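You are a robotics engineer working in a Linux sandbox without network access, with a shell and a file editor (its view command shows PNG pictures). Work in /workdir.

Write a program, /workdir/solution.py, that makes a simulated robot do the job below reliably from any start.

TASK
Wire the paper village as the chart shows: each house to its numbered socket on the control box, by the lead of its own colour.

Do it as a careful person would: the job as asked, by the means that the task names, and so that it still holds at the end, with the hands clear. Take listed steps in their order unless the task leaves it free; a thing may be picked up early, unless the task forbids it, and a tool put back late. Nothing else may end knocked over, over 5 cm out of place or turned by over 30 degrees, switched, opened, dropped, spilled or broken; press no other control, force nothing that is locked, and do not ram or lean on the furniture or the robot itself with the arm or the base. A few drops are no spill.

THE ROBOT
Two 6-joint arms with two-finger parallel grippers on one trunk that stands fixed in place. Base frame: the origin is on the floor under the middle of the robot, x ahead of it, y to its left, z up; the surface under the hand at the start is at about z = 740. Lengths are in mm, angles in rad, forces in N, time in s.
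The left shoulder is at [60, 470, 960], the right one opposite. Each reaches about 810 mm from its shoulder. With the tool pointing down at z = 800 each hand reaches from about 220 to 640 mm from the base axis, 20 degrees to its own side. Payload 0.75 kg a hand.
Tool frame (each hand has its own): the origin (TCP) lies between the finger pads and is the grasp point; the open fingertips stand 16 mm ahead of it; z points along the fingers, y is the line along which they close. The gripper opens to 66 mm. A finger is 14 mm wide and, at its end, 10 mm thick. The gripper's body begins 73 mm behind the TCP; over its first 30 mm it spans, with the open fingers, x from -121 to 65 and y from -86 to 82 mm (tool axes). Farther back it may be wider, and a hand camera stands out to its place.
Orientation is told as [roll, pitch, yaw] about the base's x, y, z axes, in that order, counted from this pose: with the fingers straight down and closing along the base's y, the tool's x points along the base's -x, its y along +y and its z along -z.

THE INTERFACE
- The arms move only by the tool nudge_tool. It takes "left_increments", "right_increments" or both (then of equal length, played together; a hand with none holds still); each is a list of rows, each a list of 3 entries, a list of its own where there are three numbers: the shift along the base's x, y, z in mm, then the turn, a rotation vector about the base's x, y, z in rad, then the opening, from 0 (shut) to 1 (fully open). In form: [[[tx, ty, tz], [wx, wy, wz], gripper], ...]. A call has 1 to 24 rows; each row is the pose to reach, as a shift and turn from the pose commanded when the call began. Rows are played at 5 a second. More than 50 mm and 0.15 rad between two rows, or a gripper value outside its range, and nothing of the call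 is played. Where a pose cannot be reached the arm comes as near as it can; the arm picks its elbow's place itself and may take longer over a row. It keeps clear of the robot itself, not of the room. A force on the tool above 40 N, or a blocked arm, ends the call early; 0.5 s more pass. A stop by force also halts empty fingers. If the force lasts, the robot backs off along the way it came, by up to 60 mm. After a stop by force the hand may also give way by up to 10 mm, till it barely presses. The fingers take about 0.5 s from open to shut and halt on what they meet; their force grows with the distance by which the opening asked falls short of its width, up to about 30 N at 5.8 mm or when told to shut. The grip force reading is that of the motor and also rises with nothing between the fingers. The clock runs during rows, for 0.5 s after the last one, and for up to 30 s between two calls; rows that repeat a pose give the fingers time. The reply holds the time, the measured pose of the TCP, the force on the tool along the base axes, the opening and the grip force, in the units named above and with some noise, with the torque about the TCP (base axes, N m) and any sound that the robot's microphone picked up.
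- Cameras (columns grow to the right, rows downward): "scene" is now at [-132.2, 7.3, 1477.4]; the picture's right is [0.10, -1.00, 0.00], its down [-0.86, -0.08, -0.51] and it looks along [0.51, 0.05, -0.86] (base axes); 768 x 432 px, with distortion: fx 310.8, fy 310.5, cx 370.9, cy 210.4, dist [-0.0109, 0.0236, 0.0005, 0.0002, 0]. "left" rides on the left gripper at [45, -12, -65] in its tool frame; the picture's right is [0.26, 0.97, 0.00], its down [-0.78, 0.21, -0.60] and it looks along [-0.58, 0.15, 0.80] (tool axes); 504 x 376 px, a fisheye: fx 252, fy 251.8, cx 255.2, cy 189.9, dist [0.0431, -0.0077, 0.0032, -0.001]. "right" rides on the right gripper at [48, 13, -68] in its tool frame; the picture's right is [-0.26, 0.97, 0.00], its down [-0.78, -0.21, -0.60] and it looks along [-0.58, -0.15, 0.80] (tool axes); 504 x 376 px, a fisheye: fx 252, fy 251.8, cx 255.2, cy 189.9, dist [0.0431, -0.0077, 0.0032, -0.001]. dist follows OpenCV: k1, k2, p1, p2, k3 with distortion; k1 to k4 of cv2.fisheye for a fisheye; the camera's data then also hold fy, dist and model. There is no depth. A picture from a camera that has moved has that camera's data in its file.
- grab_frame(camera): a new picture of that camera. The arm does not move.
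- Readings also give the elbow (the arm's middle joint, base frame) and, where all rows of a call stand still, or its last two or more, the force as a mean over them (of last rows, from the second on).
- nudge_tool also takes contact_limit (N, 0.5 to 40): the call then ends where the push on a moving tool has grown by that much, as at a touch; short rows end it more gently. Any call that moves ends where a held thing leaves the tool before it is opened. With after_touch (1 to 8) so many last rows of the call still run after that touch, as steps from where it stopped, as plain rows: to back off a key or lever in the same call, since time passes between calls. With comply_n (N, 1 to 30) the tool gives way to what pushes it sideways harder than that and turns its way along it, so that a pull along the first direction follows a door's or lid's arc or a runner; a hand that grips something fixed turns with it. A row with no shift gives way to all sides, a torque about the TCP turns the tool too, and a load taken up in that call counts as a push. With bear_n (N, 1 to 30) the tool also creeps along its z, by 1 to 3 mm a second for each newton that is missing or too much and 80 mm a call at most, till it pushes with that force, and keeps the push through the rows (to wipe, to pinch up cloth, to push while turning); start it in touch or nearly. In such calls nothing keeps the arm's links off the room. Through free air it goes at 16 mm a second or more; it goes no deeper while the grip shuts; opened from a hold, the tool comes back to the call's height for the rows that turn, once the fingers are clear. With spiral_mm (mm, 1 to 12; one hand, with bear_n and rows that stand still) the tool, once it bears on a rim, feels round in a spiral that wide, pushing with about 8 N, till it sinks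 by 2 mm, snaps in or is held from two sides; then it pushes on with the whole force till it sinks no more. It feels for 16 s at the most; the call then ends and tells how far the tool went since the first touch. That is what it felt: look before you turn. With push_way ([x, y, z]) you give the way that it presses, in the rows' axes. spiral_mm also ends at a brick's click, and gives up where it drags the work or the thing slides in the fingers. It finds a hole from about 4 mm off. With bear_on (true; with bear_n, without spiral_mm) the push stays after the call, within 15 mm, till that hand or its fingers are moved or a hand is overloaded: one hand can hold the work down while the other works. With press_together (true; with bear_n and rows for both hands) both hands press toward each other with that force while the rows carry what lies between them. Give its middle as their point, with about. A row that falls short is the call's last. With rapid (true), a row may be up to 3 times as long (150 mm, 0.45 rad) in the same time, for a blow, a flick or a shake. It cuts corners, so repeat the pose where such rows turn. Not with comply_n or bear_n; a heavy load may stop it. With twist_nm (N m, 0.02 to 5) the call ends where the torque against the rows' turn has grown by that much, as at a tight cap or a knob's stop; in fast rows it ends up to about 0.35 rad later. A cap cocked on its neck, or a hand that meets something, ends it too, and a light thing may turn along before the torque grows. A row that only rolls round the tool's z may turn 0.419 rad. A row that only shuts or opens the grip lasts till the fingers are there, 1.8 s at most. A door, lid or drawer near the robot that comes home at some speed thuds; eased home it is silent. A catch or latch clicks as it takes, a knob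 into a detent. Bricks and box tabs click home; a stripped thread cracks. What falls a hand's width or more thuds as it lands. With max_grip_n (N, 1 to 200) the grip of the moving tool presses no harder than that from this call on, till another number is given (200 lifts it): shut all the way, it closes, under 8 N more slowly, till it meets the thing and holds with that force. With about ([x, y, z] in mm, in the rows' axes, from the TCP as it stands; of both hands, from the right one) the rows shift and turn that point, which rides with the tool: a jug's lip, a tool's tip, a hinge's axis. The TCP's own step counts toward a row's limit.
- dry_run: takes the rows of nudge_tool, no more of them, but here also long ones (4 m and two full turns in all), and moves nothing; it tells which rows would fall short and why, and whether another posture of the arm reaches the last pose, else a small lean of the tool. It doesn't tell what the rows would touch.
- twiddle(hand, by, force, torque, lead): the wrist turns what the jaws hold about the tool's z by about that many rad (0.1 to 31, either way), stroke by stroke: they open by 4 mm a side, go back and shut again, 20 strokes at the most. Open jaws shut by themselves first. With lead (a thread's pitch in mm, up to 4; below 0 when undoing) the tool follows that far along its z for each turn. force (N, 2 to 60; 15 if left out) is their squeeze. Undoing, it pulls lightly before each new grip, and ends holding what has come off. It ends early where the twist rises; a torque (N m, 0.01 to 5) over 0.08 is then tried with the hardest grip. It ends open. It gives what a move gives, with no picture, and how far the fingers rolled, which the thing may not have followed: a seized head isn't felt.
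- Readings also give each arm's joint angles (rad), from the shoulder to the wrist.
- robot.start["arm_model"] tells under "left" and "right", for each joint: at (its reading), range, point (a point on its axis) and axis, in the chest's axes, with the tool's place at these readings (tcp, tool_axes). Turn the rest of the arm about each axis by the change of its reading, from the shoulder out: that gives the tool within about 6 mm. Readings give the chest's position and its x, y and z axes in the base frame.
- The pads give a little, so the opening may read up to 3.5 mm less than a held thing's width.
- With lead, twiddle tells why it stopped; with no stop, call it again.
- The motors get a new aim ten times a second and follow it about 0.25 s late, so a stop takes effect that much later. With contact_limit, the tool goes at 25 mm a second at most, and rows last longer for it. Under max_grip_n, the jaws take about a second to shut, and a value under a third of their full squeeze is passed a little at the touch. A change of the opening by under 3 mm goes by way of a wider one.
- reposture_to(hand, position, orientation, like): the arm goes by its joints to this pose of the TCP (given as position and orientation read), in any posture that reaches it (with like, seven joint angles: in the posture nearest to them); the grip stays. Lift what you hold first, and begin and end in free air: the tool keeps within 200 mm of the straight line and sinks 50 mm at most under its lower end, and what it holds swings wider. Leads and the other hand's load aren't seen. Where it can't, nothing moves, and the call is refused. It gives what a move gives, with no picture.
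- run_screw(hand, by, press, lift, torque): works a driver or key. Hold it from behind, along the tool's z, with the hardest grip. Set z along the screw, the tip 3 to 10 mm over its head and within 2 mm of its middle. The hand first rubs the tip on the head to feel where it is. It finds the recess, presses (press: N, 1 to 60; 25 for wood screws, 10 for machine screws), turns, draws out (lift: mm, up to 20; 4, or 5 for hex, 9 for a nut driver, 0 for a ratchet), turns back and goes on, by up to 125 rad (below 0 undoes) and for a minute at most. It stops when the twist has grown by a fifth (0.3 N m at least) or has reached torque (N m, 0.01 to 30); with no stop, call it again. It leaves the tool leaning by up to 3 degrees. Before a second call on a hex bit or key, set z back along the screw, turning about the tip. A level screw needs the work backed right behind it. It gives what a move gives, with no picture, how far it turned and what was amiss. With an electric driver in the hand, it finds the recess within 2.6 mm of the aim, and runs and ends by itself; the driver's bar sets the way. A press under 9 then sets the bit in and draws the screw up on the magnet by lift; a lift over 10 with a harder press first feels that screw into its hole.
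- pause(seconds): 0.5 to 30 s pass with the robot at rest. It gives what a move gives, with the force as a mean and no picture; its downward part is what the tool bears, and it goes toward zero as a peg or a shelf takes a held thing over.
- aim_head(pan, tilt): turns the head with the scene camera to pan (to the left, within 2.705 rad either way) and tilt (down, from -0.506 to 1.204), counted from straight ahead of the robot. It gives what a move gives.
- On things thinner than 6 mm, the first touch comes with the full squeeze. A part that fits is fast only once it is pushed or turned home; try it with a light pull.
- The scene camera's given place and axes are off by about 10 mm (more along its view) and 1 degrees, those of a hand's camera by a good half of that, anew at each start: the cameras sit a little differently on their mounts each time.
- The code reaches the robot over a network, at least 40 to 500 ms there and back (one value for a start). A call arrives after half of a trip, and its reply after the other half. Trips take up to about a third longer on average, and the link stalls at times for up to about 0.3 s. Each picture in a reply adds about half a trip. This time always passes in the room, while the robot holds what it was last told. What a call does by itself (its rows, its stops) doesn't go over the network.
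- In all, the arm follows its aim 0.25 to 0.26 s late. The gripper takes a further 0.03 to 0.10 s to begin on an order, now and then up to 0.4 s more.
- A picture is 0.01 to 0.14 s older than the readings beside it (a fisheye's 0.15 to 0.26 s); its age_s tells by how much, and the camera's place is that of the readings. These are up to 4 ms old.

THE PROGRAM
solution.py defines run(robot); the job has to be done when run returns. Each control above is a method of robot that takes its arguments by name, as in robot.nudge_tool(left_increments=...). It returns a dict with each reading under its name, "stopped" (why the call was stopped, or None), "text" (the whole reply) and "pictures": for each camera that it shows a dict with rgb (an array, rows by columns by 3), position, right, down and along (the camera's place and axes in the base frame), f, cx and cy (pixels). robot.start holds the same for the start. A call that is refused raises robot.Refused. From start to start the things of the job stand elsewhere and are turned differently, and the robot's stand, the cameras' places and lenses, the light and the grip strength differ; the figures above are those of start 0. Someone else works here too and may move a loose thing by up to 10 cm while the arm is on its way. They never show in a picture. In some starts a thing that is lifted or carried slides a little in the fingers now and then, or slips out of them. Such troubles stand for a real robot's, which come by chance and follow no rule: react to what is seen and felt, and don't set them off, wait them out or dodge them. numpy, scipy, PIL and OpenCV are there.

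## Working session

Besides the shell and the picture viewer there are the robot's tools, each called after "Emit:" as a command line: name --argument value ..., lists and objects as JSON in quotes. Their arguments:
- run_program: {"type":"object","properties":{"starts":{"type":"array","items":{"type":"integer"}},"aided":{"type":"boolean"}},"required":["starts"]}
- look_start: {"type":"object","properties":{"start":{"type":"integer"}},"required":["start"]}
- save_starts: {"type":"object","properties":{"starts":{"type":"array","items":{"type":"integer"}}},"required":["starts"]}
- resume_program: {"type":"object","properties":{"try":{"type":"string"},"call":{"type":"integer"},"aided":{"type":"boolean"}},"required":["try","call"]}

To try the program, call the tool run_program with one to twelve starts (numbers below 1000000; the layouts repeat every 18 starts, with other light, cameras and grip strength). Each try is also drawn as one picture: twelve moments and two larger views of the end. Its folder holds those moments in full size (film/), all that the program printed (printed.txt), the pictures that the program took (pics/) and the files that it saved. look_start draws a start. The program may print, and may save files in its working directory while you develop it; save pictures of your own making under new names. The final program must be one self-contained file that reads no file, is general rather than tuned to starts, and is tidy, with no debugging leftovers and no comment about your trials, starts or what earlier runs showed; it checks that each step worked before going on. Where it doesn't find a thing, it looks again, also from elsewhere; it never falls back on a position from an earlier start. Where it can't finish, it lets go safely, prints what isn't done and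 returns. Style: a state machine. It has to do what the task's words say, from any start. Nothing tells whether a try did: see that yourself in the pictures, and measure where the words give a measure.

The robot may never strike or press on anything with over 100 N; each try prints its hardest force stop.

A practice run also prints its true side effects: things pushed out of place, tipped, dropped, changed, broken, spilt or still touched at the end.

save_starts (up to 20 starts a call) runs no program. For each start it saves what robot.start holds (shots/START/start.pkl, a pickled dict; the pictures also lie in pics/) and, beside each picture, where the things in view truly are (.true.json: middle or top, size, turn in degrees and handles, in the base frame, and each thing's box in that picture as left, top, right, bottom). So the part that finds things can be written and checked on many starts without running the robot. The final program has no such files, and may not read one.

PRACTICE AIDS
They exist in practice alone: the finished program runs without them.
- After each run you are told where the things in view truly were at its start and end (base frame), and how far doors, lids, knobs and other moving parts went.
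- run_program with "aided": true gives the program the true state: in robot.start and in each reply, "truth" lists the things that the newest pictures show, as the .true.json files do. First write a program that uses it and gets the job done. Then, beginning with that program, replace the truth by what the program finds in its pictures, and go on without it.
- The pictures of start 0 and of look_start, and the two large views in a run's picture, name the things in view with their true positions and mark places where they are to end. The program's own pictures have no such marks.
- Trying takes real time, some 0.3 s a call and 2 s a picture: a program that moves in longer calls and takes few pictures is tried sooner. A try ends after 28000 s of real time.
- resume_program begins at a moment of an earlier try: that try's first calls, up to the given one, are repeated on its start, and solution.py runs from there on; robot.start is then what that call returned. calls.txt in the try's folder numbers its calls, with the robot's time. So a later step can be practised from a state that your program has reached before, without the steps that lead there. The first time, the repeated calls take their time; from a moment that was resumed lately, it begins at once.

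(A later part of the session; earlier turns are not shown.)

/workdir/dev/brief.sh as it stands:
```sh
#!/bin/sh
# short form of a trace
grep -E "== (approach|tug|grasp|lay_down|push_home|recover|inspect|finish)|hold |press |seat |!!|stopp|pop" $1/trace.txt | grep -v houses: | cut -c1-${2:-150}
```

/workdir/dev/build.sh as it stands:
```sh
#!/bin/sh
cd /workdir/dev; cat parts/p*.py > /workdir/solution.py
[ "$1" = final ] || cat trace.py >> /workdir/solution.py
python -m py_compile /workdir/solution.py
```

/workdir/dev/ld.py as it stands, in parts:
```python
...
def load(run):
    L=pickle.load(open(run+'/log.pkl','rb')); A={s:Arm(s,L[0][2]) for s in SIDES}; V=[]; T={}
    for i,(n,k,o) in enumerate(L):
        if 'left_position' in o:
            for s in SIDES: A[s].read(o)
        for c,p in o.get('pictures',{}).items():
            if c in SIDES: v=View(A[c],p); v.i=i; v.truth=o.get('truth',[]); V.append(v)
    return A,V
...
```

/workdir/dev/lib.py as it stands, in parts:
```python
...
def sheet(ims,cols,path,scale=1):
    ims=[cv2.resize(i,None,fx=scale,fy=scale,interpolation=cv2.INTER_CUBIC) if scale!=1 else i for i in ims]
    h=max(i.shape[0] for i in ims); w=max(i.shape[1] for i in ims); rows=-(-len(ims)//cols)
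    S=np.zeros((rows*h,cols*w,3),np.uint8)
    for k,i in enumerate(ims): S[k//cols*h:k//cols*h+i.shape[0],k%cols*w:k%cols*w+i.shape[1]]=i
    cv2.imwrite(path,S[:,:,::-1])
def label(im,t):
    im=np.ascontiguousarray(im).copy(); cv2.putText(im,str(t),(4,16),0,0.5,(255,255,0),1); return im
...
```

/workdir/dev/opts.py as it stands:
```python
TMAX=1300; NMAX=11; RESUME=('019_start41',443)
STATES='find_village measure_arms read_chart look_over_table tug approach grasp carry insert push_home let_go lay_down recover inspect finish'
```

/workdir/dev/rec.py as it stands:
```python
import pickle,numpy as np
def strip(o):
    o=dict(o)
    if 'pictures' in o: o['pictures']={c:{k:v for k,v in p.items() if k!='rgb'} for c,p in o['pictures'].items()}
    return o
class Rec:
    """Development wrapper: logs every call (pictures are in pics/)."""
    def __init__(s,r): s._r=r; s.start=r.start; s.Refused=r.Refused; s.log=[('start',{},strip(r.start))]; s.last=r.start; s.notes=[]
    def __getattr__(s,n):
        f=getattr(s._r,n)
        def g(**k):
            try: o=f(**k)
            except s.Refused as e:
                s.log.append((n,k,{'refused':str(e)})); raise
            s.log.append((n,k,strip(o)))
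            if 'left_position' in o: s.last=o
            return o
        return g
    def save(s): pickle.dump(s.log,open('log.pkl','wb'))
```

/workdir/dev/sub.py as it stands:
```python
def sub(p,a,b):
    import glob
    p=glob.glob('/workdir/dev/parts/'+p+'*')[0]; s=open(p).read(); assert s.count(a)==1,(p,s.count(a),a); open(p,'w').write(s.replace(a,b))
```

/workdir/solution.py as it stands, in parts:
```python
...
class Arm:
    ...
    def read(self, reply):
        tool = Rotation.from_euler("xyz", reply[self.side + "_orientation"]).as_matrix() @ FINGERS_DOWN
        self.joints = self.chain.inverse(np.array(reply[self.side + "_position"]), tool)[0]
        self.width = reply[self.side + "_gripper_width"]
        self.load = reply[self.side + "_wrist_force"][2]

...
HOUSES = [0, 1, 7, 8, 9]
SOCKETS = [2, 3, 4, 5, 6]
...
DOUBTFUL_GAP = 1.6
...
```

```bash
cd /workdir/runs; ../dev/brief.sh 020_start41 150 | grep -v press; grep " ins " 020_start41/trace.txt | awk '{printf "%s:%s=%s ",$1,$4,$7} END{print ""}'
```

```text
0 t801 == inspect  cpu 5
9 t808 == push_home right blue hole 7 gap 2.5 cpu 8
21 t830    seat 7 blue gap 1.5 (508,-112,774|90) (507,-200,773|93)
33 t851 == tug left green [461.4 178.1 746.5] yaw 52 -> [307.  126.1] stance [20.  0.] cost 2.3 cpu 25
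53 t898 == approach left green hole 3 [346.  213.3 746.5] yaw -23 L0.66 stance [30.  0.] cost 32.4 cpu 37
56 t907 == grasp left green hole 3 [345.2 209.8 746.5] yaw -26 L0.73 stance [25.  5.] cost 0.6 cpu 38
62 t916    hold [ 3.1  0.8 -3.1  0.4] lean 25 L0.45 holes [] (340,213,793|90) (348,-218,747|89)
65 t922    hold [ 0.2 -0.1 -2.2 -1.8] lean 24 L0.46 holes [0, 5] (478,-2,769|90) (343,-218,747|89)
72 t934    seat 3 green gap 0.5 (508,-4,774|89) (349,-220,747|89)
75 t938 == approach right green hole 8 [ 343.2 -224.   746.5] yaw -111 L0.64 stance [25.  0.] cost 13.1 cpu 41
79 t949 == grasp right green hole 8 [ 343.5 -225.9  746.5] yaw -110 L0.81 stance [25.  0.] cost 0.0 cpu 42
84 t955    hold [ 2.6 -0.1  0.1 -0.2] lean 25 L0.56 holes [] (508,-4,774|89) (349,-221,792|90)
88 t964    hold [ 3.9  0.1 -0.9 -0.4] lean 24 L0.61 holes [8] (508,-4,774|89) (479,-309,770|90)
95 t975    seat 8 green gap 2.0 (508,-4,774|89) (507,-310,775|88)
107 t993 == tug right red [ 400.2 -210.4  746.5] yaw 3 -> [ 307.3 -160.4] stance [5. 0.] cost 20.9 cpu 55
127 t1030 == tug right red [ 422.9 -225.3  746.5] yaw 317 -> [ 307.3 -171.9] stance [5. 0.] cost 18.3 cpu 67
141 t1062 == approach right red hole 5 [ 445.2 -258.2  746.5] yaw -69 L0.73 stance [25.  0.] cost 47.2 cpu 72
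144 t1071 == grasp right red hole 5 [ 446.1 -260.4  746.5] yaw -70 L0.83 stance [25.  0.] cost 0.0 cpu 73
149 t1078    hold [ 2.9 -0.2 -1.1  2.6] lean 28 L0.71 holes [] (390,6,747|90) (450,-254,789|85)
152 t1085    hold [ 2.7  0.  -0.9  0.2] lean 28 L0.57 holes [5] (390,7,747|90) (479,-75,769|87)
159 t1096    seat 5 red gap 0.25 (390,7,747|90) (507,-77,774|89)
162 t1100 == approach left red hole 0 [390.6   2.7 746.5] yaw 33 L0.61 stance [25.  0.] cost 34.8 cpu 76
165 t1108 == grasp left red hole 0 [391.6   2.8 746.5] yaw 32 L0.74 stance [25.  0.] cost 0.0 cpu 77
170 t1115    hold [ 4.2  0.7 -4.9  0. ] lean 25 L0.55 holes [] (388,10,783|90) (507,-77,774|89)
173 t1122    hold [ 5.2  0.7 -5.7  0.2] lean 25 L0.57 holes [] (479,228,774|90) (507,-77,774|89)
181 t1135    seat 0 red gap 1.75 (507,229,774|89) (507,-77,774|89)
181 t1135 == inspect  cpu 79
190 t1144 == push_home right pink hole 9 gap 2.2 cpu 82
199 t1164    seat 9 pink gap 0.75 (506,-41,774|91) (508,-420,774|90)
199 t1164 == inspect  cpu 83
208 t1173 == finish  cpu 85
209 t1177 !! done: every house is wired to its socket
209 t1177 !! rounds 9 t 1177.2 cpu 85
9:1=1.0 9:7=2.5 9:9=1.5 9:2=0.5 9:4=0.75 9:6=0.25 190:0=1.25 190:1=0.75 190:7=0.75 190:8=1.25 190:9=2.25 190:2=0.25 190:3=0.5 190:4=1.25 190:5=0.5 190:6=0.25 208:0=1.5 208:1=0.75 208:7=1.0 208:8=1.25 208:9=0.75 208:2=0.25 208:3=0.75 208:4=1.25 208:5=0.75 208:6=0.25 
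```

View /workdir/runs/020_start41/film.png

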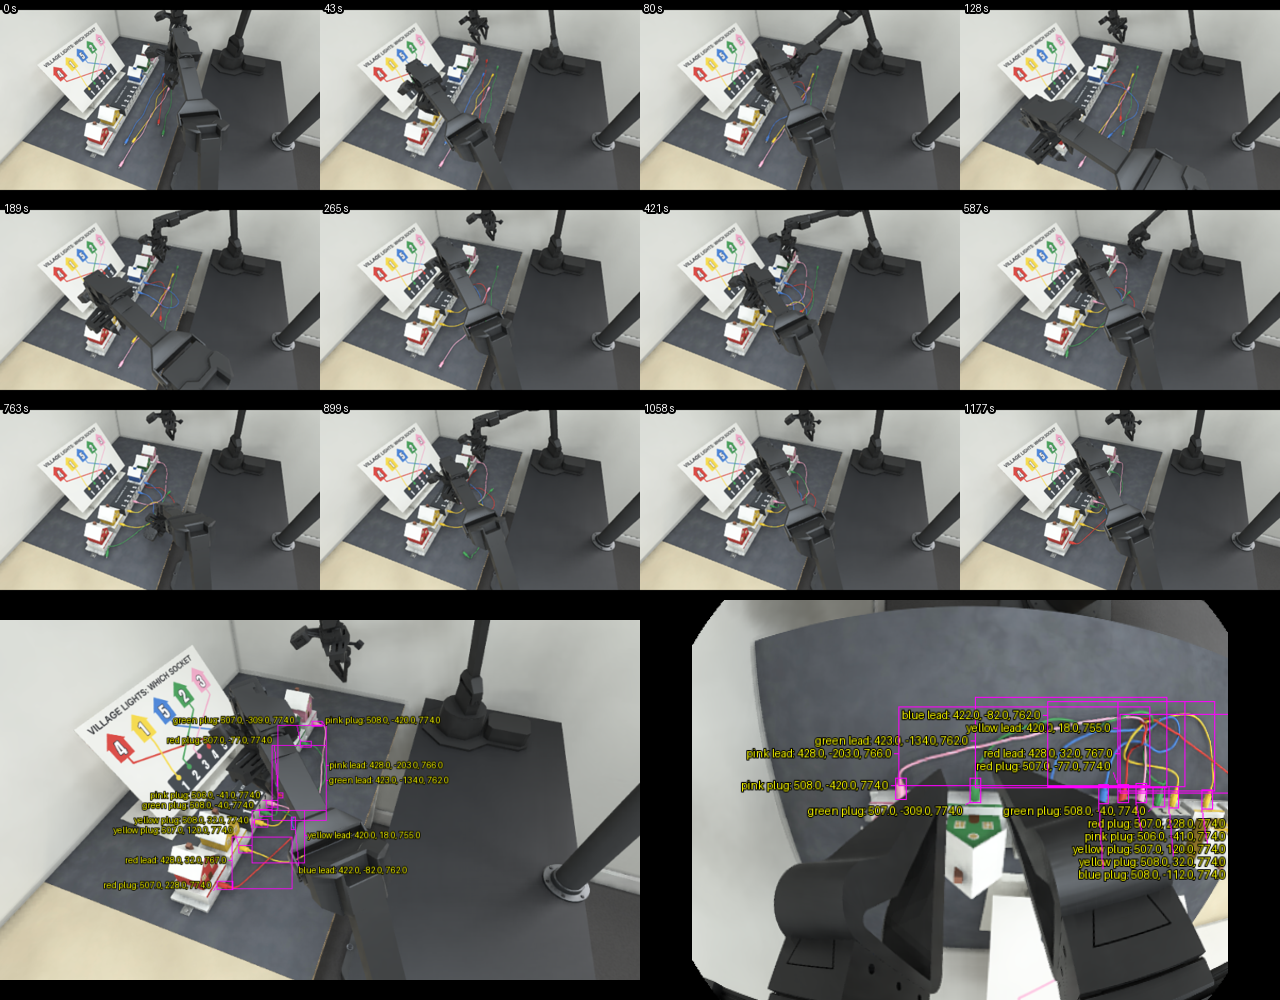

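```bash
cd /workdir/dev; python - <<'E'
from sub import sub
sub('p8','''DOUBTFUL_GAP = 1.6''','''DOUBTFUL_GAP = {hole: 1.6 if hole in HOUSES else 1.1 for hole in HOUSES + SOCKETS}''')
sub('p8','gaps[hole] > DOUBTFUL_GAP + 0.5 * pushes','gaps[hole] > DOUBTFUL_GAP[hole] + 0.6 * pushes')
sub('p1','''import re
from collections''','''"""Wire the paper village: each house to the socket that the chart shows, by the lead of its own colour.

The hand cameras find the row of holes, and the arms' errors are fitted to it. The chart and the houses' colours tell
which lead goes where. Then plug after plug is found on the table, picked up, measured in the fingers, pushed home
and looked at in its seat. Lengths are in mm, angles in rad and forces in N.
"""
import re
from collections''')
E
cat > lint.py <<'E'
import ast,re,collections
src=open('/workdir/solution.py').read(); t=ast.parse(src)
words=collections.Counter(re.findall(r'[A-Za-z_]\w*',src))
for n in ast.walk(t):
    names=[]
    if isinstance(n,(ast.FunctionDef,ast.ClassDef)): names=[n.name]
    elif isinstance(n,ast.alias): names=[n.asname or n.name]
    elif isinstance(n,ast.Name) and isinstance(n.ctx,ast.Store): names=[n.id]
    elif isinstance(n,ast.Attribute) and isinstance(n.ctx,ast.Store): names=[n.attr]
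    for x in names:
        if words[x]<2: print('once',x)
    if isinstance(n,ast.FunctionDef):
        loads={m.id for m in ast.walk(n) if isinstance(m,ast.Name) and isinstance(m.ctx,ast.Load)}
        for x in {m.id for m in ast.walk(n) if isinstance(m,ast.Name) and isinstance(m.ctx,ast.Store)}|{a.arg for a in n.args.args}:
            if x not in loads and x not in('_','self'): print('unused',n.name,x)
al={n.attr for n in ast.walk(t) if isinstance(n,ast.Attribute) and isinstance(n.ctx,ast.Load)}
print('attrs never read',{n.attr for n in ast.walk(t) if isinstance(n,ast.Attribute) and isinstance(n.ctx,ast.Store)}-al)
for i,l in enumerate(src.split('\n'),1):
    if len(l)>120: print('long',i,len(l))
print(len(src.split('\n')),'lines')
E
./build.sh final; python lint.py
```

```text
attrs never read set()
1530 lines
```

Emit:
run_program --starts '[54,55,56,57,58,59,60,61,62,63,64,65]'

```text
start 54: the program ran to its end; ended at 884 s after 390 calls; force stops 0; side effects: none; picture: runs/021_start54/film.png
truly, at the start (base frame, mm): green lead middle [228.0, -10.0, 743.0]; green plug middle [230.0, 253.0, 746.0], turned 0.0 degrees; green plug middle [226.0, -273.0, 746.0], turned 0.0 degrees; red lead middle [382.0, -164.0, 743.0]; red plug middle [422.0, 94.0, 746.0], turned -1.0 degrees; red plug middle [331.0, -421.0, 746.0], turned -11.0 degrees; pink lead middle [370.0, 73.0, 743.0]; pink plug middle [421.0, 330.0, 747.0], turned -9.0 degrees; pink plug middle [316.0, -182.0, 746.0], turned -2.0 degrees; yellow lead middle [323.0, -30.0, 743.0]; yellow plug middle [292.0, 229.0, 746.0], turned 10.0 degrees; yellow plug middle [372.0, -288.0, 746.0], turned 6.0 degrees; blue lead middle [432.0, -84.0, 743.0]; blue plug middle [443.0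, 179.0, 746.0], turned -1.0 degrees; blue plug middle [421.0, -346.0, 746.0], turned -2.0 degrees
truly, at the end (base frame, mm): green lead middle [342.0, -104.0, 754.0]; green plug middle [458.0, 46.0, 774.0], turned -89.0 degrees; green plug middle [458.0, -260.0, 774.0], turned -90.0 degrees; red lead middle [383.0, 81.0, 760.0]; red plug middle [458.0, 279.0, 774.0], turned -91.0 degrees; red plug middle [458.0, -26.0, 774.0], turned 90.0 degrees; pink lead middle [375.0, -160.0, 756.0]; pink plug middle [458.0, 10.0, 774.0], turned -90.0 degrees; yellow lead middle [375.0, 47.0, 759.0]; yellow plug middle [458.0, 170.0, 774.0], turned -90.0 degrees; yellow plug middle [458.0, 81.0, 774.0], turned -88.0 degrees; blue lead middle [359.0, -38.0, 755.0]; blue plug middle [458.0, -62.0, 774.0], turned -88.0 degrees; blue plug middle [458.0, -150.0, 774.0], turned 90.0 degrees; wiring chart middle [683.0, -10.0, 903.0], turned -91.0 degrees
houses: red yellow blue green pink - sockets 1 to 5: yellow green pink red blue
hindered: stopped in row 3 (left hand): the held thing left the tool; the commanded pose is now the measured one
pink lead: cable not gripped
pink lead: plug didn't go in
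done: every house is wired to its socket

start 55: the program ran to its end; ended at 623 s after 342 calls; force stops 0; side effects: none; picture: runs/021_start55/film.png
truly, at the start (base frame, mm): green lead middle [250.0, 18.0, 743.0]; green plug middle [257.0, 280.0, 746.0], turned -1.0 degrees; green plug middle [244.0, -245.0, 746.0], turned -1.0 degrees; red lead middle [310.0, -199.0, 743.0]; red plug middle [262.0, 57.0, 746.0], turned 23.0 degrees; red plug middle [327.0, -460.0, 747.0], turned 3.0 degrees; pink lead middle [308.0, 7.0, 743.0]; pink plug middle [305.0, 269.0, 747.0], turned 2.0 degrees; pink plug middle [280.0, -252.0, 747.0], turned -21.0 degrees; yellow lead middle [380.0, -169.0, 743.0]; yellow plug middle [352.0, 93.0, 746.0], turned 6.0 degrees; yellow plug middle [409.0, -430.0, 746.0], turned 6.0 degrees; blue lead middle [432.0, -75.0, 743.0]; blue plug middle [433.0, 188.0, 746.0], turned 0.0 degrees; blue plug middle [431.0, -337.0, 746.0], turned 0.0 degrees; wiring chart middle [705.0, -58.0, 903.0], turned -90.0 degrees
truly, at the end (base frame, mm): green lead middle [343.0, -100.0, 756.0]; green plug middle [457.0, 47.0, 774.0], turned -91.0 degrees; green plug middle [458.0, -260.0, 774.0], turned 88.0 degrees; red lead middle [343.0, 122.0, 754.0]; red plug middle [458.0, 280.0, 774.0], turned 88.0 degrees; red plug middle [458.0, -26.0, 774.0], turned 91.0 degrees; pink lead middle [368.0, -177.0, 752.0]; pink plug middle [458.0, 10.0, 774.0], turned -91.0 degrees; yellow lead middle [329.0, 100.0, 757.0]; yellow plug middle [458.0, 170.0, 774.0], turned -90.0 degrees; yellow plug middle [458.0, 82.0, 774.0], turned 90.0 degrees; blue lead middle [325.0, -87.0, 752.0]; blue plug middle [458.0, -62.0,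 774.0], turned -90.0 degrees; blue plug middle [458.0, -150.0, 774.0], turned -110.0 degrees; wiring chart middle [705.0, -58.0, 903.0], turned -90.0 degrees
houses: red yellow blue green pink - sockets 1 to 5: yellow green pink red blue
done: every house is wired to its socket

start 56: the program ran to its end; ended at 712 s after 342 calls; force stops 0; side effects: none; picture: runs/021_start56/film.png
truly, at the start (base frame, mm): green lead middle [242.0, -161.0, 743.0]; green plug middle [247.0, 102.0, 746.0], turned -1.0 degrees; green plug middle [238.0, -424.0, 746.0], turned -1.0 degrees; red lead middle [322.0, -11.0, 743.0]; red plug middle [313.0, 249.0, 746.0], turned 4.0 degrees; red plug middle [348.0, -271.0, 746.0], turned 9.0 degrees; pink lead middle [285.0, -83.0, 743.0]; pink plug middle [307.0, 178.0, 746.0], turned -5.0 degrees; pink plug middle [262.0, -345.0, 746.0], turned -5.0 degrees; yellow lead middle [347.0, -149.0, 743.0]; yellow plug middle [354.0, 112.0, 746.0], turned 5.0 degrees; yellow plug middle [332.0, -411.0, 746.0], turned -2.0 degrees; blue lead middle [408.0, 10.0, 743.0]; blue plug middle [386.0, 272.0, 746.0], turned 5.0 degrees; blue plug middle [430.0, -252.0, 746.0], turned 5.0 degrees
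truly, at the end (base frame, mm): green lead middle [341.0, -158.0, 754.0]; green plug middle [458.0, -4.0, 774.0], turned -90.0 degrees; green plug middle [457.0, -310.0, 773.0], turned -105.0 degrees; red lead middle [344.0, 67.0, 754.0]; red plug middle [458.0, 230.0, 774.0], turned -91.0 degrees; red plug middle [458.0, -76.0, 774.0], turned 91.0 degrees; pink lead middle [364.0, -229.0, 756.0]; pink plug middle [458.0, -39.0, 774.0], turned -91.0 degrees; pink plug middle [458.0, -420.0, 773.0], turned 95.0 degrees; yellow lead middle [339.0, 20.0, 756.0]; yellow plug middle [458.0, 120.0, 774.0], turned -90.0 degrees; yellow plug middle [458.0, 32.0, 774.0], turned 89.0 degrees; blue lead middle [327.0, -136.0, 752.0]; blue plug middle [457.0, -112.0, 774.0], turned 95.0 degrees; blue plug middle [458.0, -200.0, 774.0], turned 90.0 degrees
houses: red yellow blue green pink - sockets 1 to 5: yellow green pink red blue
push ended early: stopped in row 6 (left hand): the arm was blocked; the commanded pose is now the measured one
blue lead: plug didn't go in
done: every house is wired to its socket

start 57: the program ran to its end; ended at 536 s after 284 calls; force stops 0; side effects: none; picture: runs/021_start57/film.png
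truly, at the start (base frame, mm): green lead middle [238.0, -16.0, 743.0]; green plug middle [227.0, 247.0, 746.0], turned 3.0 degrees; green plug middle [250.0, -278.0, 746.0], turned 3.0 degrees; red lead middle [354.0, 42.0, 744.0]; red plug middle [396.0, 301.0, 746.0], turned -11.0 degrees; red plug middle [294.0, -211.0, 747.0], turned -13.0 degrees; pink lead middle [293.0, -23.0, 743.0]; pink plug middle [272.0, 239.0, 746.0], turned 5.0 degrees; pink plug middle [317.0, -284.0, 746.0], turned 5.0 degrees; yellow lead middle [348.0, 4.0, 743.0]; yellow plug middle [327.0, 264.0, 746.0], turned 3.0 degrees; yellow plug middle [355.0, -255.0, 746.0], turned 0.0 degrees; blue lead middle [433.0, -19.0, 743.0]; blue plug middle [435.0, 243.0, 746.0], turned 0.0 degrees; blue plug middle [431.0, -282.0, 746.0], turned 0.0 degrees
truly, at the end (base frame, mm): green lead middle [341.0, -106.0, 754.0]; green plug middle [457.0, 46.0, 775.0], turned -93.0 degrees; green plug middle [458.0, -260.0, 773.0], turned -103.0 degrees; red lead middle [355.0, 98.0, 753.0]; red plug middle [457.0, 280.0, 775.0], turned -93.0 degrees; red plug middle [457.0, -27.0, 774.0], turned 91.0 degrees; pink lead middle [363.0, -180.0, 754.0]; pink plug middle [458.0, 10.0, 774.0], turned -91.0 degrees; yellow lead middle [343.0, 75.0, 754.0]; yellow plug middle [458.0, 170.0, 774.0], turned -92.0 degrees; yellow plug middle [457.0, 81.0, 774.0], turned -84.0 degrees; blue lead middle [360.0, -35.0, 753.0]; blue plug middle [457.0, -62.0, 774.0], turned -93.0 degrees; blue plug middle [458.0, -150.0, 774.0], turned 90.0 degrees
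houses: red yellow blue green pink - sockets 1 to 5: yellow green pink red blue
green lead: plug didn't go in
done: every house is wired to its socket

start 58: the program ran to its end; ended at 892 s after 452 calls; force stops 2, the hardest at 40 N; side effects: none; picture: runs/021_start58/film.png
truly, at the start (base frame, mm): green lead middle [237.0, 3.0, 743.0]; green plug middle [236.0, 266.0, 746.0], turned 1.0 degrees; green plug middle [239.0, -260.0, 746.0], turned 1.0 degrees; red lead middle [280.0, -10.0, 743.0]; red plug middle [280.0, 253.0, 746.0], turned 0.0 degrees; red plug middle [281.0, -273.0, 746.0], turned 0.0 degrees; pink lead middle [318.0, -95.0, 743.0]; pink plug middle [320.0, 168.0, 746.0], turned 0.0 degrees; pink plug middle [315.0, -358.0, 746.0], turned 0.0 degrees; yellow lead middle [360.0, -55.0, 743.0]; yellow plug middle [354.0, 208.0, 746.0], turned 2.0 degrees; yellow plug middle [367.0, -317.0, 746.0], turned 2.0 degrees; blue lead middle [433.0, -66.0, 743.0]; blue plug middle [429.0, 196.0, 746.0], turned 1.0 degrees; blue plug middle [437.0, -329.0, 746.0], turned 1.0 degrees; wiring chart middle [697.0, -18.0, 903.0], turned -88.0 degrees
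truly, at the end (base frame, mm): green lead middle [342.0, -103.0, 757.0]; green plug middle [458.0, 47.0, 774.0], turned -92.0 degrees; green plug middle [457.0, -260.0, 775.0], turned -76.0 degrees; red lead middle [346.0, 113.0, 754.0]; red plug middle [458.0, 280.0, 774.0], turned -84.0 degrees; red plug middle [458.0, -26.0, 774.0], turned 90.0 degrees; pink lead middle [366.0, -176.0, 756.0]; pink plug middle [457.0, 10.0, 774.0], turned -92.0 degrees; pink plug middle [458.0, -370.0, 774.0], turned 85.0 degrees; yellow lead middle [370.0, 59.0, 754.0]; yellow plug middle [457.0, 170.0, 773.0], turned 87.0 degrees; yellow plug middle [457.0, 82.0, 774.0], turned 91.0 degrees; blue lead middle [336.0, -94.0, 753.0]; blue plug middle [457.0, -61.0, 774.0], turned -93.0 degrees; blue plug middle [458.0, -150.0, 774.0], turned 90.0 degrees; wiring chart middle [697.0, -18.0, 903.0], turned -88.0 degrees
houses: red yellow blue green pink - sockets 1 to 5: yellow green pink red blue
blue lead: cable not gripped
blue lead: cable not gripped
hindered: stopped in row 1 (right hand): the force on the tool passed its limit at 40 N (the readings are from after the stop); the commanded pose is now the measured one
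hindered: stopped in row 1 (right hand): the force on the tool passed its limit at 40 N (the readings are from after the stop); the commanded pose is now the measured one
green lead: plug didn't go in
done: every house is wired to its socket

start 59: the program ran to its end; ended at 467 s after 263 calls; force stops 0; side effects: none; picture: runs/021_start59/film.png
truly, at the start (base frame, mm): green lead middle [337.0, -179.0, 743.0]; green plug middle [301.0, 82.0, 746.0], turned 8.0 degrees; green plug middle [373.0, -439.0, 746.0], turned 8.0 degrees; red lead middle [404.0, -230.0, 743.0]; red plug middle [345.0, 27.0, 747.0], turned 11.0 degrees; red plug middle [465.0, -486.0, 746.0], turned 13.0 degrees; pink lead middle [397.0, 36.0, 744.0]; pink plug middle [427.0, 296.0, 746.0], turned -6.0 degrees; pink plug middle [369.0, -224.0, 746.0], turned -1.0 degrees; yellow lead middle [399.0, -90.0, 744.0]; yellow plug middle [423.0, 169.0, 747.0], turned -1.0 degrees; yellow plug middle [381.0, -350.0, 747.0], turned -3.0 degrees; blue lead middle [446.0, -76.0, 743.0]; blue plug middle [455.0, 186.0, 746.0], turned -2.0 degrees; blue plug middle [440.0, -339.0, 746.0], turned 1.0 degrees
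truly, at the end (base frame, mm): green lead middle [392.0, -156.0, 755.0]; green plug middle [508.0, -4.0, 774.0], turned -88.0 degrees; green plug middle [508.0, -310.0, 774.0], turned 94.0 degrees; red lead middle [411.0, 36.0, 759.0]; red plug middle [507.0, 230.0, 773.0], turned -1.0 degrees; red plug middle [507.0, -77.0, 774.0], turned 92.0 degrees; pink lead middle [415.0, -221.0, 753.0]; pink plug middle [507.0, -39.0, 774.0], turned -92.0 degrees; pink plug middle [508.0, -420.0, 773.0], turned -91.0 degrees; yellow lead middle [415.0, 5.0, 755.0]; yellow plug middle [508.0, 120.0, 774.0], turned 90.0 degrees; yellow plug middle [507.0, 31.0, 774.0], turned 92.0 degrees; blue lead middle [404.0, -89.0, 755.0]; blue plug middle [508.0, -112.0, 774.0], turned -90.0 degrees; blue plug middle [507.0, -200.0, 774.0], turned 92.0 degrees
houses: red yellow blue green pink - sockets 1 to 5: yellow green pink red blue
done: every house is wired to its socket

start 60: the program ran to its end; ended at 647 s after 345 calls; force stops 0; side effects: none; picture: runs/021_start60/film.png
truly, at the start (base frame, mm): green lead middle [255.0, -53.0, 743.0]; green plug middle [258.0, 210.0, 746.0], turned 0.0 degrees; green plug middle [252.0, -315.0, 746.0], turned 0.0 degrees; red lead middle [339.0, -192.0, 743.0]; red plug middle [299.0, 67.0, 746.0], turned 4.0 degrees; red plug middle [383.0, -450.0, 746.0], turned 9.0 degrees; pink lead middle [324.0, 51.0, 744.0]; pink plug middle [322.0, 313.0, 747.0], turned 2.0 degrees; pink plug middle [342.0, -211.0, 747.0], turned 1.0 degrees; yellow lead middle [327.0, -85.0, 743.0]; yellow plug middle [355.0, 175.0, 746.0], turned -4.0 degrees; yellow plug middle [302.0, -346.0, 746.0], turned -4.0 degrees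; blue lead middle [430.0, -61.0, 743.0]; blue plug middle [430.0, 201.0, 746.0], turned 0.0 degrees; blue plug middle [430.0, -324.0, 746.0], turned 0.0 degrees
truly, at the end (base frame, mm): green lead middle [346.0, -90.0, 755.0]; green plug middle [458.0, 46.0, 773.0], turned -86.0 degrees; green plug middle [458.0, -260.0, 774.0], turned 85.0 degrees; red lead middle [379.0, 77.0, 756.0]; red plug middle [458.0, 280.0, 774.0], turned 81.0 degrees; red plug middle [458.0, -26.0, 774.0], turned 91.0 degrees; pink lead middle [380.0, -154.0, 760.0]; pink plug middle [458.0, 10.0, 773.0], turned -87.0 degrees; pink plug middle [458.0, -370.0, 774.0], turned -91.0 degrees; yellow lead middle [354.0, 56.0, 760.0]; yellow plug middle [457.0, 170.0, 773.0], turned 92.0 degrees; yellow plug middle [457.0, 81.0, 774.0], turned 98.0 degrees; blue lead middle [375.0, -43.0, 753.0]; blue plug middle [457.0, -61.0, 774.0], turned -92.0 degrees; blue plug middle [458.0, -150.0, 774.0], turned 89.0 degrees; wiring chart middle [747.0, 69.0, 903.0], turned -84.0 degrees
houses: red yellow blue green pink - sockets 1 to 5: yellow green pink red blue
push ended early: stopped in row 7 (left hand): the arm was blocked; the commanded pose is now the measured one
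push ended early: stopped in row 7 (left hand): the arm was blocked; the commanded pose is now the measured one
done: every house is wired to its socket

start 61: the program ran to its end; ended at 744 s after 352 calls; force stops 0; side effects: none; picture: runs/021_start61/film.png
truly, at the start (base frame, mm): green lead middle [274.0, 110.0, 743.0]; green plug middle [321.0, 368.0, 746.0], turned -10.0 degrees; green plug middle [227.0, -149.0, 746.0], turned -10.0 degrees; red lead middle [325.0, -140.0, 743.0]; red plug middle [299.0, 122.0, 746.0], turned 6.0 degrees; red plug middle [350.0, -401.0, 746.0], turned 6.0 degrees; pink lead middle [341.0, 108.0, 743.0]; pink plug middle [361.0, 370.0, 746.0], turned -4.0 degrees; pink plug middle [320.0, -154.0, 746.0], turned -4.0 degrees; yellow lead middle [382.0, -96.0, 743.0]; yellow plug middle [356.0, 164.0, 746.0], turned 6.0 degrees; yellow plug middle [410.0, -356.0, 746.0], turned 5.0 degrees; blue lead middle [415.0, -27.0, 743.0]; blue plug middle [371.0, 232.0, 746.0], turned 2.0 degrees; blue plug middle [459.0, -285.0, 747.0], turned 4.0 degrees
truly, at the end (base frame, mm): green lead middle [343.0, -100.0, 754.0]; green plug middle [458.0, 46.0, 774.0], turned -92.0 degrees; green plug middle [458.0, -260.0, 774.0], turned 91.0 degrees; red lead middle [346.0, 114.0, 755.0]; red plug middle [458.0, 280.0, 774.0], turned 90.0 degrees; red plug middle [458.0, -26.0, 774.0], turned 92.0 degrees; pink lead middle [372.0, -162.0, 757.0]; pink plug middle [457.0, 10.0, 774.0], turned -92.0 degrees; pink plug middle [458.0, -370.0, 774.0], turned 90.0 degrees; yellow lead middle [379.0, 40.0, 753.0]; yellow plug middle [458.0, 170.0, 774.0], turned 93.0 degrees; yellow plug middle [458.0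, 82.0, 774.0], turned 88.0 degrees; blue lead middle [356.0, -65.0, 753.0]; blue plug middle [458.0, -62.0, 774.0], turned -90.0 degrees; blue plug middle [458.0, -150.0, 774.0], turned 91.0 degrees
houses: red yellow blue green pink - sockets 1 to 5: yellow green pink red blue
push ended early: stopped in row 7 (right hand): the arm was blocked; the commanded pose is now the measured one
done: every house is wired to its socket

start 62: the program ran to its end; ended at 663 s after 349 calls; force stops 0; side effects: none; picture: runs/021_start62/film.png
truly, at the start (base frame, mm): green lead middle [243.0, -87.0, 743.0]; green plug middle [243.0, 176.0, 746.0], turned 0.0 degrees; green plug middle [244.0, -350.0, 746.0], turned 0.0 degrees; red lead middle [288.0, -84.0, 743.0]; red plug middle [298.0, 178.0, 746.0], turned -2.0 degrees; red plug middle [278.0, -347.0, 746.0], turned -2.0 degrees; pink lead middle [424.0, 31.0, 743.0]; pink plug middle [412.0, 294.0, 746.0], turned 3.0 degrees; pink plug middle [436.0, -231.0, 746.0], turned 3.0 degrees; yellow lead middle [340.0, -56.0, 743.0]; yellow plug middle [334.0, 206.0, 746.0], turned 2.0 degrees; yellow plug middle [346.0, -319.0, 746.0], turned 2.0 degrees; blue lead middle [404.0, -120.0, 743.0]; blue plug middle [385.0, 142.0, 746.0], turned 4.0 degrees; blue plug middle [423.0, -382.0, 746.0], turned 4.0 degrees; wiring chart middle [708.0, -94.0, 903.0], turned -93.0 degrees
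truly, at the end (base frame, mm): green lead middle [341.0, -153.0, 754.0]; green plug middle [458.0, -4.0, 773.0], turned -88.0 degrees; green plug middle [458.0, -310.0, 773.0], turned -104.0 degrees; red lead middle [342.0, 72.0, 755.0]; red plug middle [458.0, 230.0, 774.0], turned -89.0 degrees; red plug middle [458.0, -76.0, 774.0], turned 91.0 degrees; pink lead middle [366.0, -224.0, 755.0]; pink plug middle [457.0, -40.0, 775.0], turned -91.0 degrees; pink plug middle [458.0, -420.0, 773.0], turned -89.0 degrees; yellow lead middle [365.0, 0.0, 756.0]; yellow plug middle [458.0, 120.0, 774.0], turned -90.0 degrees; yellow plug middle [458.0, 32.0, 774.0], turned 91.0 degrees; blue lead middle [365.0, -84.0, 752.0]; blue plug middle [458.0, -112.0, 774.0], turned -90.0 degrees; blue plug middle [458.0, -200.0, 774.0], turned 88.0 degrees
houses: red yellow blue green pink - sockets 1 to 5: yellow green pink red blue
blue lead: plug not gripped
blue lead: plug didn't go in
done: every house is wired to its socket

start 63: the program ran to its end; ended at 498 s after 289 calls; force stops 0; side effects: none; picture: runs/021_start63/film.png
truly, at the start (base frame, mm): green lead middle [246.0, -126.0, 743.0]; green plug middle [267.0, 134.0, 747.0], turned 0.0 degrees; green plug middle [233.0, -388.0, 746.0], turned -4.0 degrees; red lead middle [248.0, -46.0, 743.0]; red plug middle [226.0, 214.0, 746.0], turned 4.0 degrees; red plug middle [267.0, -306.0, 746.0], turned 3.0 degrees; pink lead middle [344.0, 67.0, 743.0]; pink plug middle [374.0, 328.0, 746.0], turned -7.0 degrees; pink plug middle [313.0, -193.0, 746.0], turned -2.0 degrees; yellow lead middle [326.0, -12.0, 743.0]; yellow plug middle [314.0, 230.0, 746.0], turned -21.0 degrees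; yellow plug middle [363.0, -258.0, 746.0], turned -9.0 degrees; blue lead middle [413.0, -120.0, 743.0]; blue plug middle [433.0, 142.0, 746.0], turned -4.0 degrees; blue plug middle [393.0, -382.0, 746.0], turned -4.0 degrees; wiring chart middle [752.0, -130.0, 903.0], turned -93.0 degrees
truly, at the end (base frame, mm): green lead middle [353.0, -83.0, 754.0]; green plug middle [458.0, 46.0, 774.0], turned -92.0 degrees; green plug middle [458.0, -260.0, 774.0], turned -142.0 degrees; red lead middle [360.0, 90.0, 760.0]; red plug middle [457.0, 280.0, 775.0], turned -105.0 degrees; red plug middle [458.0, -26.0, 774.0], turned 92.0 degrees; pink lead middle [367.0, -178.0, 752.0]; pink plug middle [458.0, 10.0, 774.0], turned -91.0 degrees; pink plug middle [458.0, -370.0, 773.0], turned 96.0 degrees; yellow lead middle [331.0, 93.0, 753.0]; yellow plug middle [458.0, 170.0, 774.0], turned -91.0 degrees; yellow plug middle [457.0, 81.0, 774.0], turned -86.0 degrees; blue lead middle [397.0, -131.0, 758.0]; blue plug middle [457.0, -61.0, 774.0], turned -93.0 degrees; blue plug middle [457.0, -150.0, 774.0], turned 94.0 degrees
houses: red yellow blue green pink - sockets 1 to 5: yellow green pink red blue
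done: every house is wired to its socket

start 64: the program ran to its end; ended at 675 s after 387 calls; force stops 0; side effects: none; picture: runs/021_start64/film.png
truly, at the start (base frame, mm): green lead middle [315.0, 55.0, 743.0]; green plug middle [333.0, 317.0, 746.0], turned -4.0 degrees; green plug middle [296.0, -207.0, 746.0], turned -4.0 degrees; red lead middle [394.0, -151.0, 743.0]; red plug middle [337.0, 105.0, 746.0], turned 10.0 degrees; red plug middle [450.0, -406.0, 746.0], turned 12.0 degrees; pink lead middle [349.0, -137.0, 743.0]; pink plug middle [379.0, 123.0, 746.0], turned -4.0 degrees; pink plug middle [322.0, -398.0, 746.0], turned -6.0 degrees; yellow lead middle [401.0, -50.0, 743.0]; yellow plug middle [412.0, 212.0, 746.0], turned -2.0 degrees; yellow plug middle [385.0, -310.0, 746.0], turned 5.0 degrees; blue lead middle [477.0, -50.0, 743.0]; blue plug middle [471.0, 212.0, 746.0], turned 1.0 degrees; blue plug middle [483.0, -313.0, 746.0], turned 1.0 degrees
truly, at the end (base frame, mm): green lead middle [409.0, -71.0, 756.0]; green plug middle [508.0, 46.0, 774.0], turned -92.0 degrees; green plug middle [508.0, -260.0, 774.0], turned 86.0 degrees; red lead middle [406.0, 104.0, 753.0]; red plug middle [508.0, 280.0, 774.0], turned -86.0 degrees; red plug middle [508.0, -26.0, 774.0], turned 87.0 degrees; pink lead middle [413.0, -176.0, 752.0]; pink plug middle [508.0, 10.0, 774.0], turned 88.0 degrees; yellow lead middle [418.0, 47.0, 761.0]; yellow plug middle [508.0, 169.0, 774.0], turned -88.0 degrees; yellow plug middle [507.0, 81.0, 774.0], turned 86.0 degrees; blue lead middle [412.0, -41.0, 755.0]; blue plug middle [508.0, -63.0, 774.0], turned -88.0 degrees; blue plug middle [507.0, -150.0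, 774.0], turned -87.0 degrees
houses: red yellow blue green pink - sockets 1 to 5: yellow green pink red blue
pink lead: no plug where it can be picked up
pink lead: no plug where it can be picked up
done: every house is wired to its socket

start 65: the program ran to its end; ended at 594 s after 323 calls; force stops 0; side effects: none; picture: runs/021_start65/film.png
truly, at the start (base frame, mm): green lead middle [239.0, -61.0, 743.0]; green plug middle [235.0, 202.0, 746.0], turned 1.0 degrees; green plug middle [242.0, -324.0, 746.0], turned 1.0 degrees; red lead middle [277.0, -35.0, 743.0]; red plug middle [273.0, 227.0, 746.0], turned 1.0 degrees; red plug middle [282.0, -298.0, 746.0], turned 1.0 degrees; pink lead middle [335.0, -138.0, 743.0]; pink plug middle [334.0, 125.0, 746.0], turned 0.0 degrees; pink plug middle [335.0, -401.0, 746.0], turned 0.0 degrees; yellow lead middle [416.0, -138.0, 744.0]; yellow plug middle [429.0, 123.0, 746.0], turned -3.0 degrees; yellow plug middle [402.0, -397.0, 746.0], turned -1.0 degrees; blue lead middle [396.0, -57.0, 743.0]; blue plug middle [361.0, 200.0, 746.0], turned 8.0 degrees; blue plug middle [441.0, -314.0, 747.0], turned 3.0 degrees
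truly, at the end (base frame, mm): green lead middle [342.0, -103.0, 754.0]; green plug middle [458.0, 46.0, 774.0], turned -90.0 degrees; green plug middle [457.0, -260.0, 773.0], turned -100.0 degrees; red lead middle [342.0, 122.0, 755.0]; red plug middle [458.0, 280.0, 774.0], turned -88.0 degrees; red plug middle [458.0, -26.0, 774.0], turned 90.0 degrees; pink lead middle [374.0, -163.0, 752.0]; pink plug middle [458.0, 10.0, 774.0], turned -93.0 degrees; pink plug middle [458.0, -370.0, 773.0], turned 97.0 degrees; yellow lead middle [375.0, 40.0, 757.0]; yellow plug middle [458.0, 170.0, 774.0], turned 91.0 degrees; yellow plug middle [457.0, 81.0, 774.0], turned 88.0 degrees; blue lead middle [349.0, -50.0, 755.0]; blue plug middle [458.0, -61.0, 774.0], turned -90.0 degrees; blue plug middle [458.0, -150.0, 774.0], turned 89.0 degrees
houses: red yellow blue green pink - sockets 1 to 5: yellow green pink red blue
green lead: plug didn't go in
done: every house is wired to its socket
```

```bash
cd /workdir/dev; cp ../solution.py solution_021.py; cp -r parts parts_021; cat > t39.py <<'E'
import glob,cv2,sys
from lib import sheet,label
ims=[]
for r in sys.argv[1:]:
    fs=sorted(glob.glob('/workdir/runs/%s/pics/*right.png'%r))
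    for f in fs[-3:]: ims.append(label(cv2.imread(f)[:300,60:,::-1],r[-2:]+' '+f[-13:-4]))
sheet(ims,3,'v/h.png')
E
python t39.py 021_start54 021_start55 021_start57 021_start64; ls ../runs/021_start58 ../runs/021_start58/pics | head -20; head -5 ../runs/021_start58/calls.txt
```

```text
../runs/021_start58:
calls.txt
film
film.png
pics
printed.txt
solution.py

../runs/021_start58/pics:
000_left.json
000_left.png
000_right.json
000_right.png
000_scene.json
000_scene.png
002_left.json
002_left.png
003_right.json
003_right.png
005_left.json
1 2.9 s nudge_tool
2 3.0 s grab_frame
3 3.3 s grab_frame
4 4.9 s nudge_tool
5 5.0 s grab_frame
```

View /workdir/dev/v/h.png

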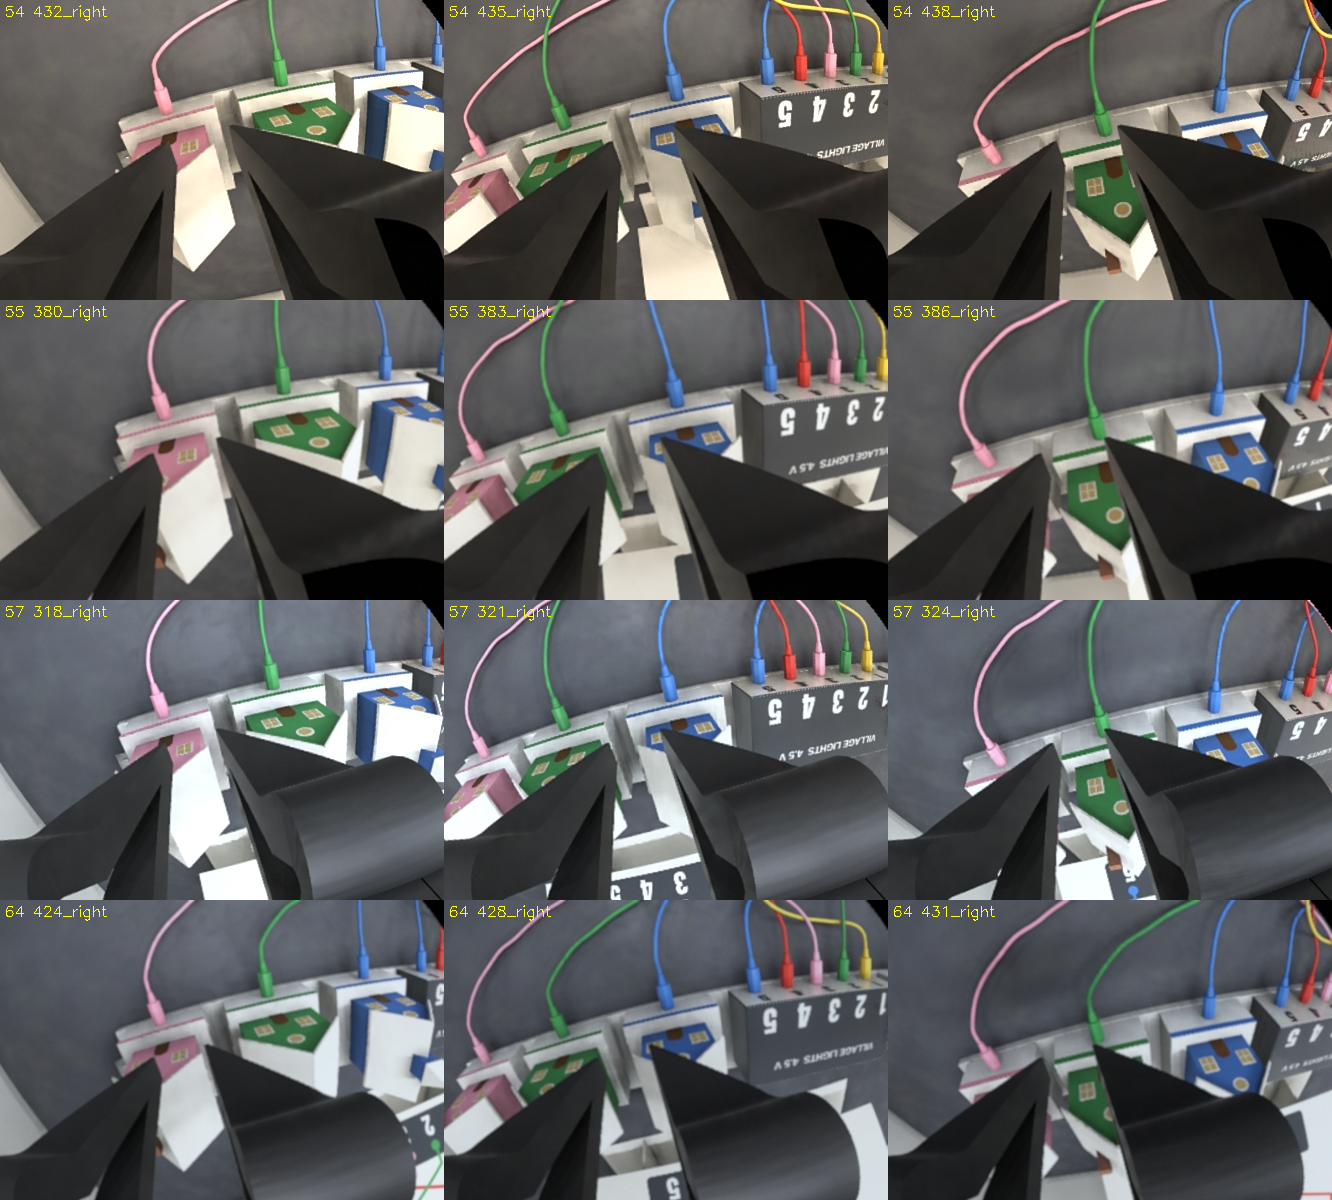

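```bash
cd /workdir/dev; cat > t40.py <<'E'
import glob,cv2,sys,json,numpy as np
from lib import sheet,label
r=sys.argv[1]
fs=[f for f in sorted(glob.glob('/workdir/runs/%s/pics/*.png'%r)) if '/000_' not in f]
calls=[l.split() for l in open('/workdir/runs/%s/calls.txt'%r)]; g=[c for c in calls if c[3]=='grab_frame']
if len(sys.argv)==2:
    for f,c in zip(fs,g):
        p=json.load(open(f[:-3]+'json'))['position']
        if p[2]<930: print(c[0],c[1],f[-6],np.round(p).astype(int),end=' | ')
else:
    ids=sys.argv[2:]; sheet([label(cv2.imread(f)[:,:,::-1],c[0]+' '+c[1]) for f,c in zip(fs,g) if c[0] in ids],3,'v/h.png')
E
python t40.py 021_start58
```

```text
5 5.0 f [272  91 928] | 6 5.3 h [ 272 -150  930] | 8 14.1 f [284 230 904] | 9 14.3 h [ 285 -315  908] | 11 19.2 f [299  97 874] | 12 19.4 h [ 301 -181  883] | 14 23.4 f [326 150 878] | 15 23.6 h [ 326 -234  886] | 33 85.4 h [ 415 -115  860] | 53 134.0 h [428 -16 858] | 74 193.3 h [406 -36 860] | 103 250.3 h [398 -90 862] | 132 309.4 h [ 375 -236  845] | 137 316.0 h [ 379 -234  846] | 140 323.3 h [351  88 823] | 147 334.1 h [369  78 858] | 154 349.9 f [395 160 841] | 159 356.5 f [400 159 840] | 163 365.5 f [355 161 817] | 170 376.4 f [366 160 856] | 185 424.6 h [397 -62 862] | 199 462.9 f [327  89 840] | 204 469.6 f [330  88 842] | 207 476.5 f [356   1 815] | 214 487.2 f [372   0 850] | 229 511.9 h [ 324 -249  844] | 235 519.6 h [ 329 -245  846] | 238 526.6 h [ 355 -346  822] | 245 537.7 h [ 370 -344  861] | 254 554.8 h [ 356 -244  843] | 259 561.6 h [ 367 -236  846] | 262 566.9 h [ 350 -131  824] | 269 578.3 h [ 365 -129  860] | 275 590.5 f [360  86 834] | 280 597.5 f [368  81 838] | 298 626.9 f [307 195 842] | 303 633.7 f [313 188 844] | 306 638.2 f [354 160 822] | 313 649.2 f [371 159 860] | 320 662.8 f [380  99 839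] | 325 669.3 f [382  96 840] | 328 676.3 f [352 -62 819] | 335 686.9 f [370 -57 851] | 342 702.6 h [ 287 -196  844] | 348 710.3 h [ 295 -189  846] | 351 717.9 h [351  -6 822] | 358 728.9 h [370  -7 859] | 365 742.6 f [295 154 842] | 370 749.2 f [300 149 842] | 373 756.3 f [351 269 819] | 380 766.7 f [367 270 854] | 386 779.6 f [277 202 852] | 391 786.1 f [280 187 842] | 394 793.4 f [353  38 821] | 401 803.9 f [369  37 856] | 408 818.0 h [ 273 -173  846] | 414 825.5 h [ 278 -168  847] | 417 832.9 h [ 357 -241  834] | 426 853.6 h [ 334 -200  843] | 431 860.1 h [ 339 -194  846] | 434 865.5 h [ 349 -240  824] | 442 878.5 h [ 364 -238  858] | 
```

```bash
cd /workdir/dev; python t40.py 021_start58 33 53 74 103 185 280 417 426 431; sed -n '30,40p;52,62p;72,82p;102,112p' ../runs/021_start58/calls.txt | tr '\n' ';'
```

```text
30 65.6 s grab_frame;31 79.7 s nudge_tool;32 85.2 s nudge_tool;33 85.4 s grab_frame;34 89.5 s nudge_tool;35 91.0 s nudge_tool;36 92.1 s nudge_tool;37 93.4 s nudge_tool;38 95.1 s nudge_tool;39 100.7 s nudge_tool;40 100.9 s grab_frame;52 133.9 s nudge_tool;53 134.0 s grab_frame;54 136.9 s nudge_tool;55 138.0 s nudge_tool;56 139.5 s nudge_tool;57 140.5 s nudge_tool;58 141.8 s nudge_tool;59 143.4 s nudge_tool;60 149.0 s nudge_tool;61 149.2 s grab_frame;62 150.9 s grab_frame;72 188.6 s nudge_tool;73 193.1 s nudge_tool;74 193.3 s grab_frame;75 196.2 s nudge_tool;76 197.7 s nudge_tool;77 199.0 s nudge_tool;78 200.2 s nudge_tool;79 201.7 s nudge_tool;80 206.3 s nudge_tool;81 206.4 s grab_frame;82 206.6 s grab_frame;102 250.1 s nudge_tool;103 250.3 s grab_frame;104 252.9 s nudge_tool;105 254.4 s nudge_tool;106 255.3 s nudge_tool;107 256.6 s nudge_tool;108 258.0 s nudge_tool;109 263.2 s nudge_tool;110 263.4 s grab_frame;111 263.6 s grab_frame;112 266.2 s nudge_tool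;
```

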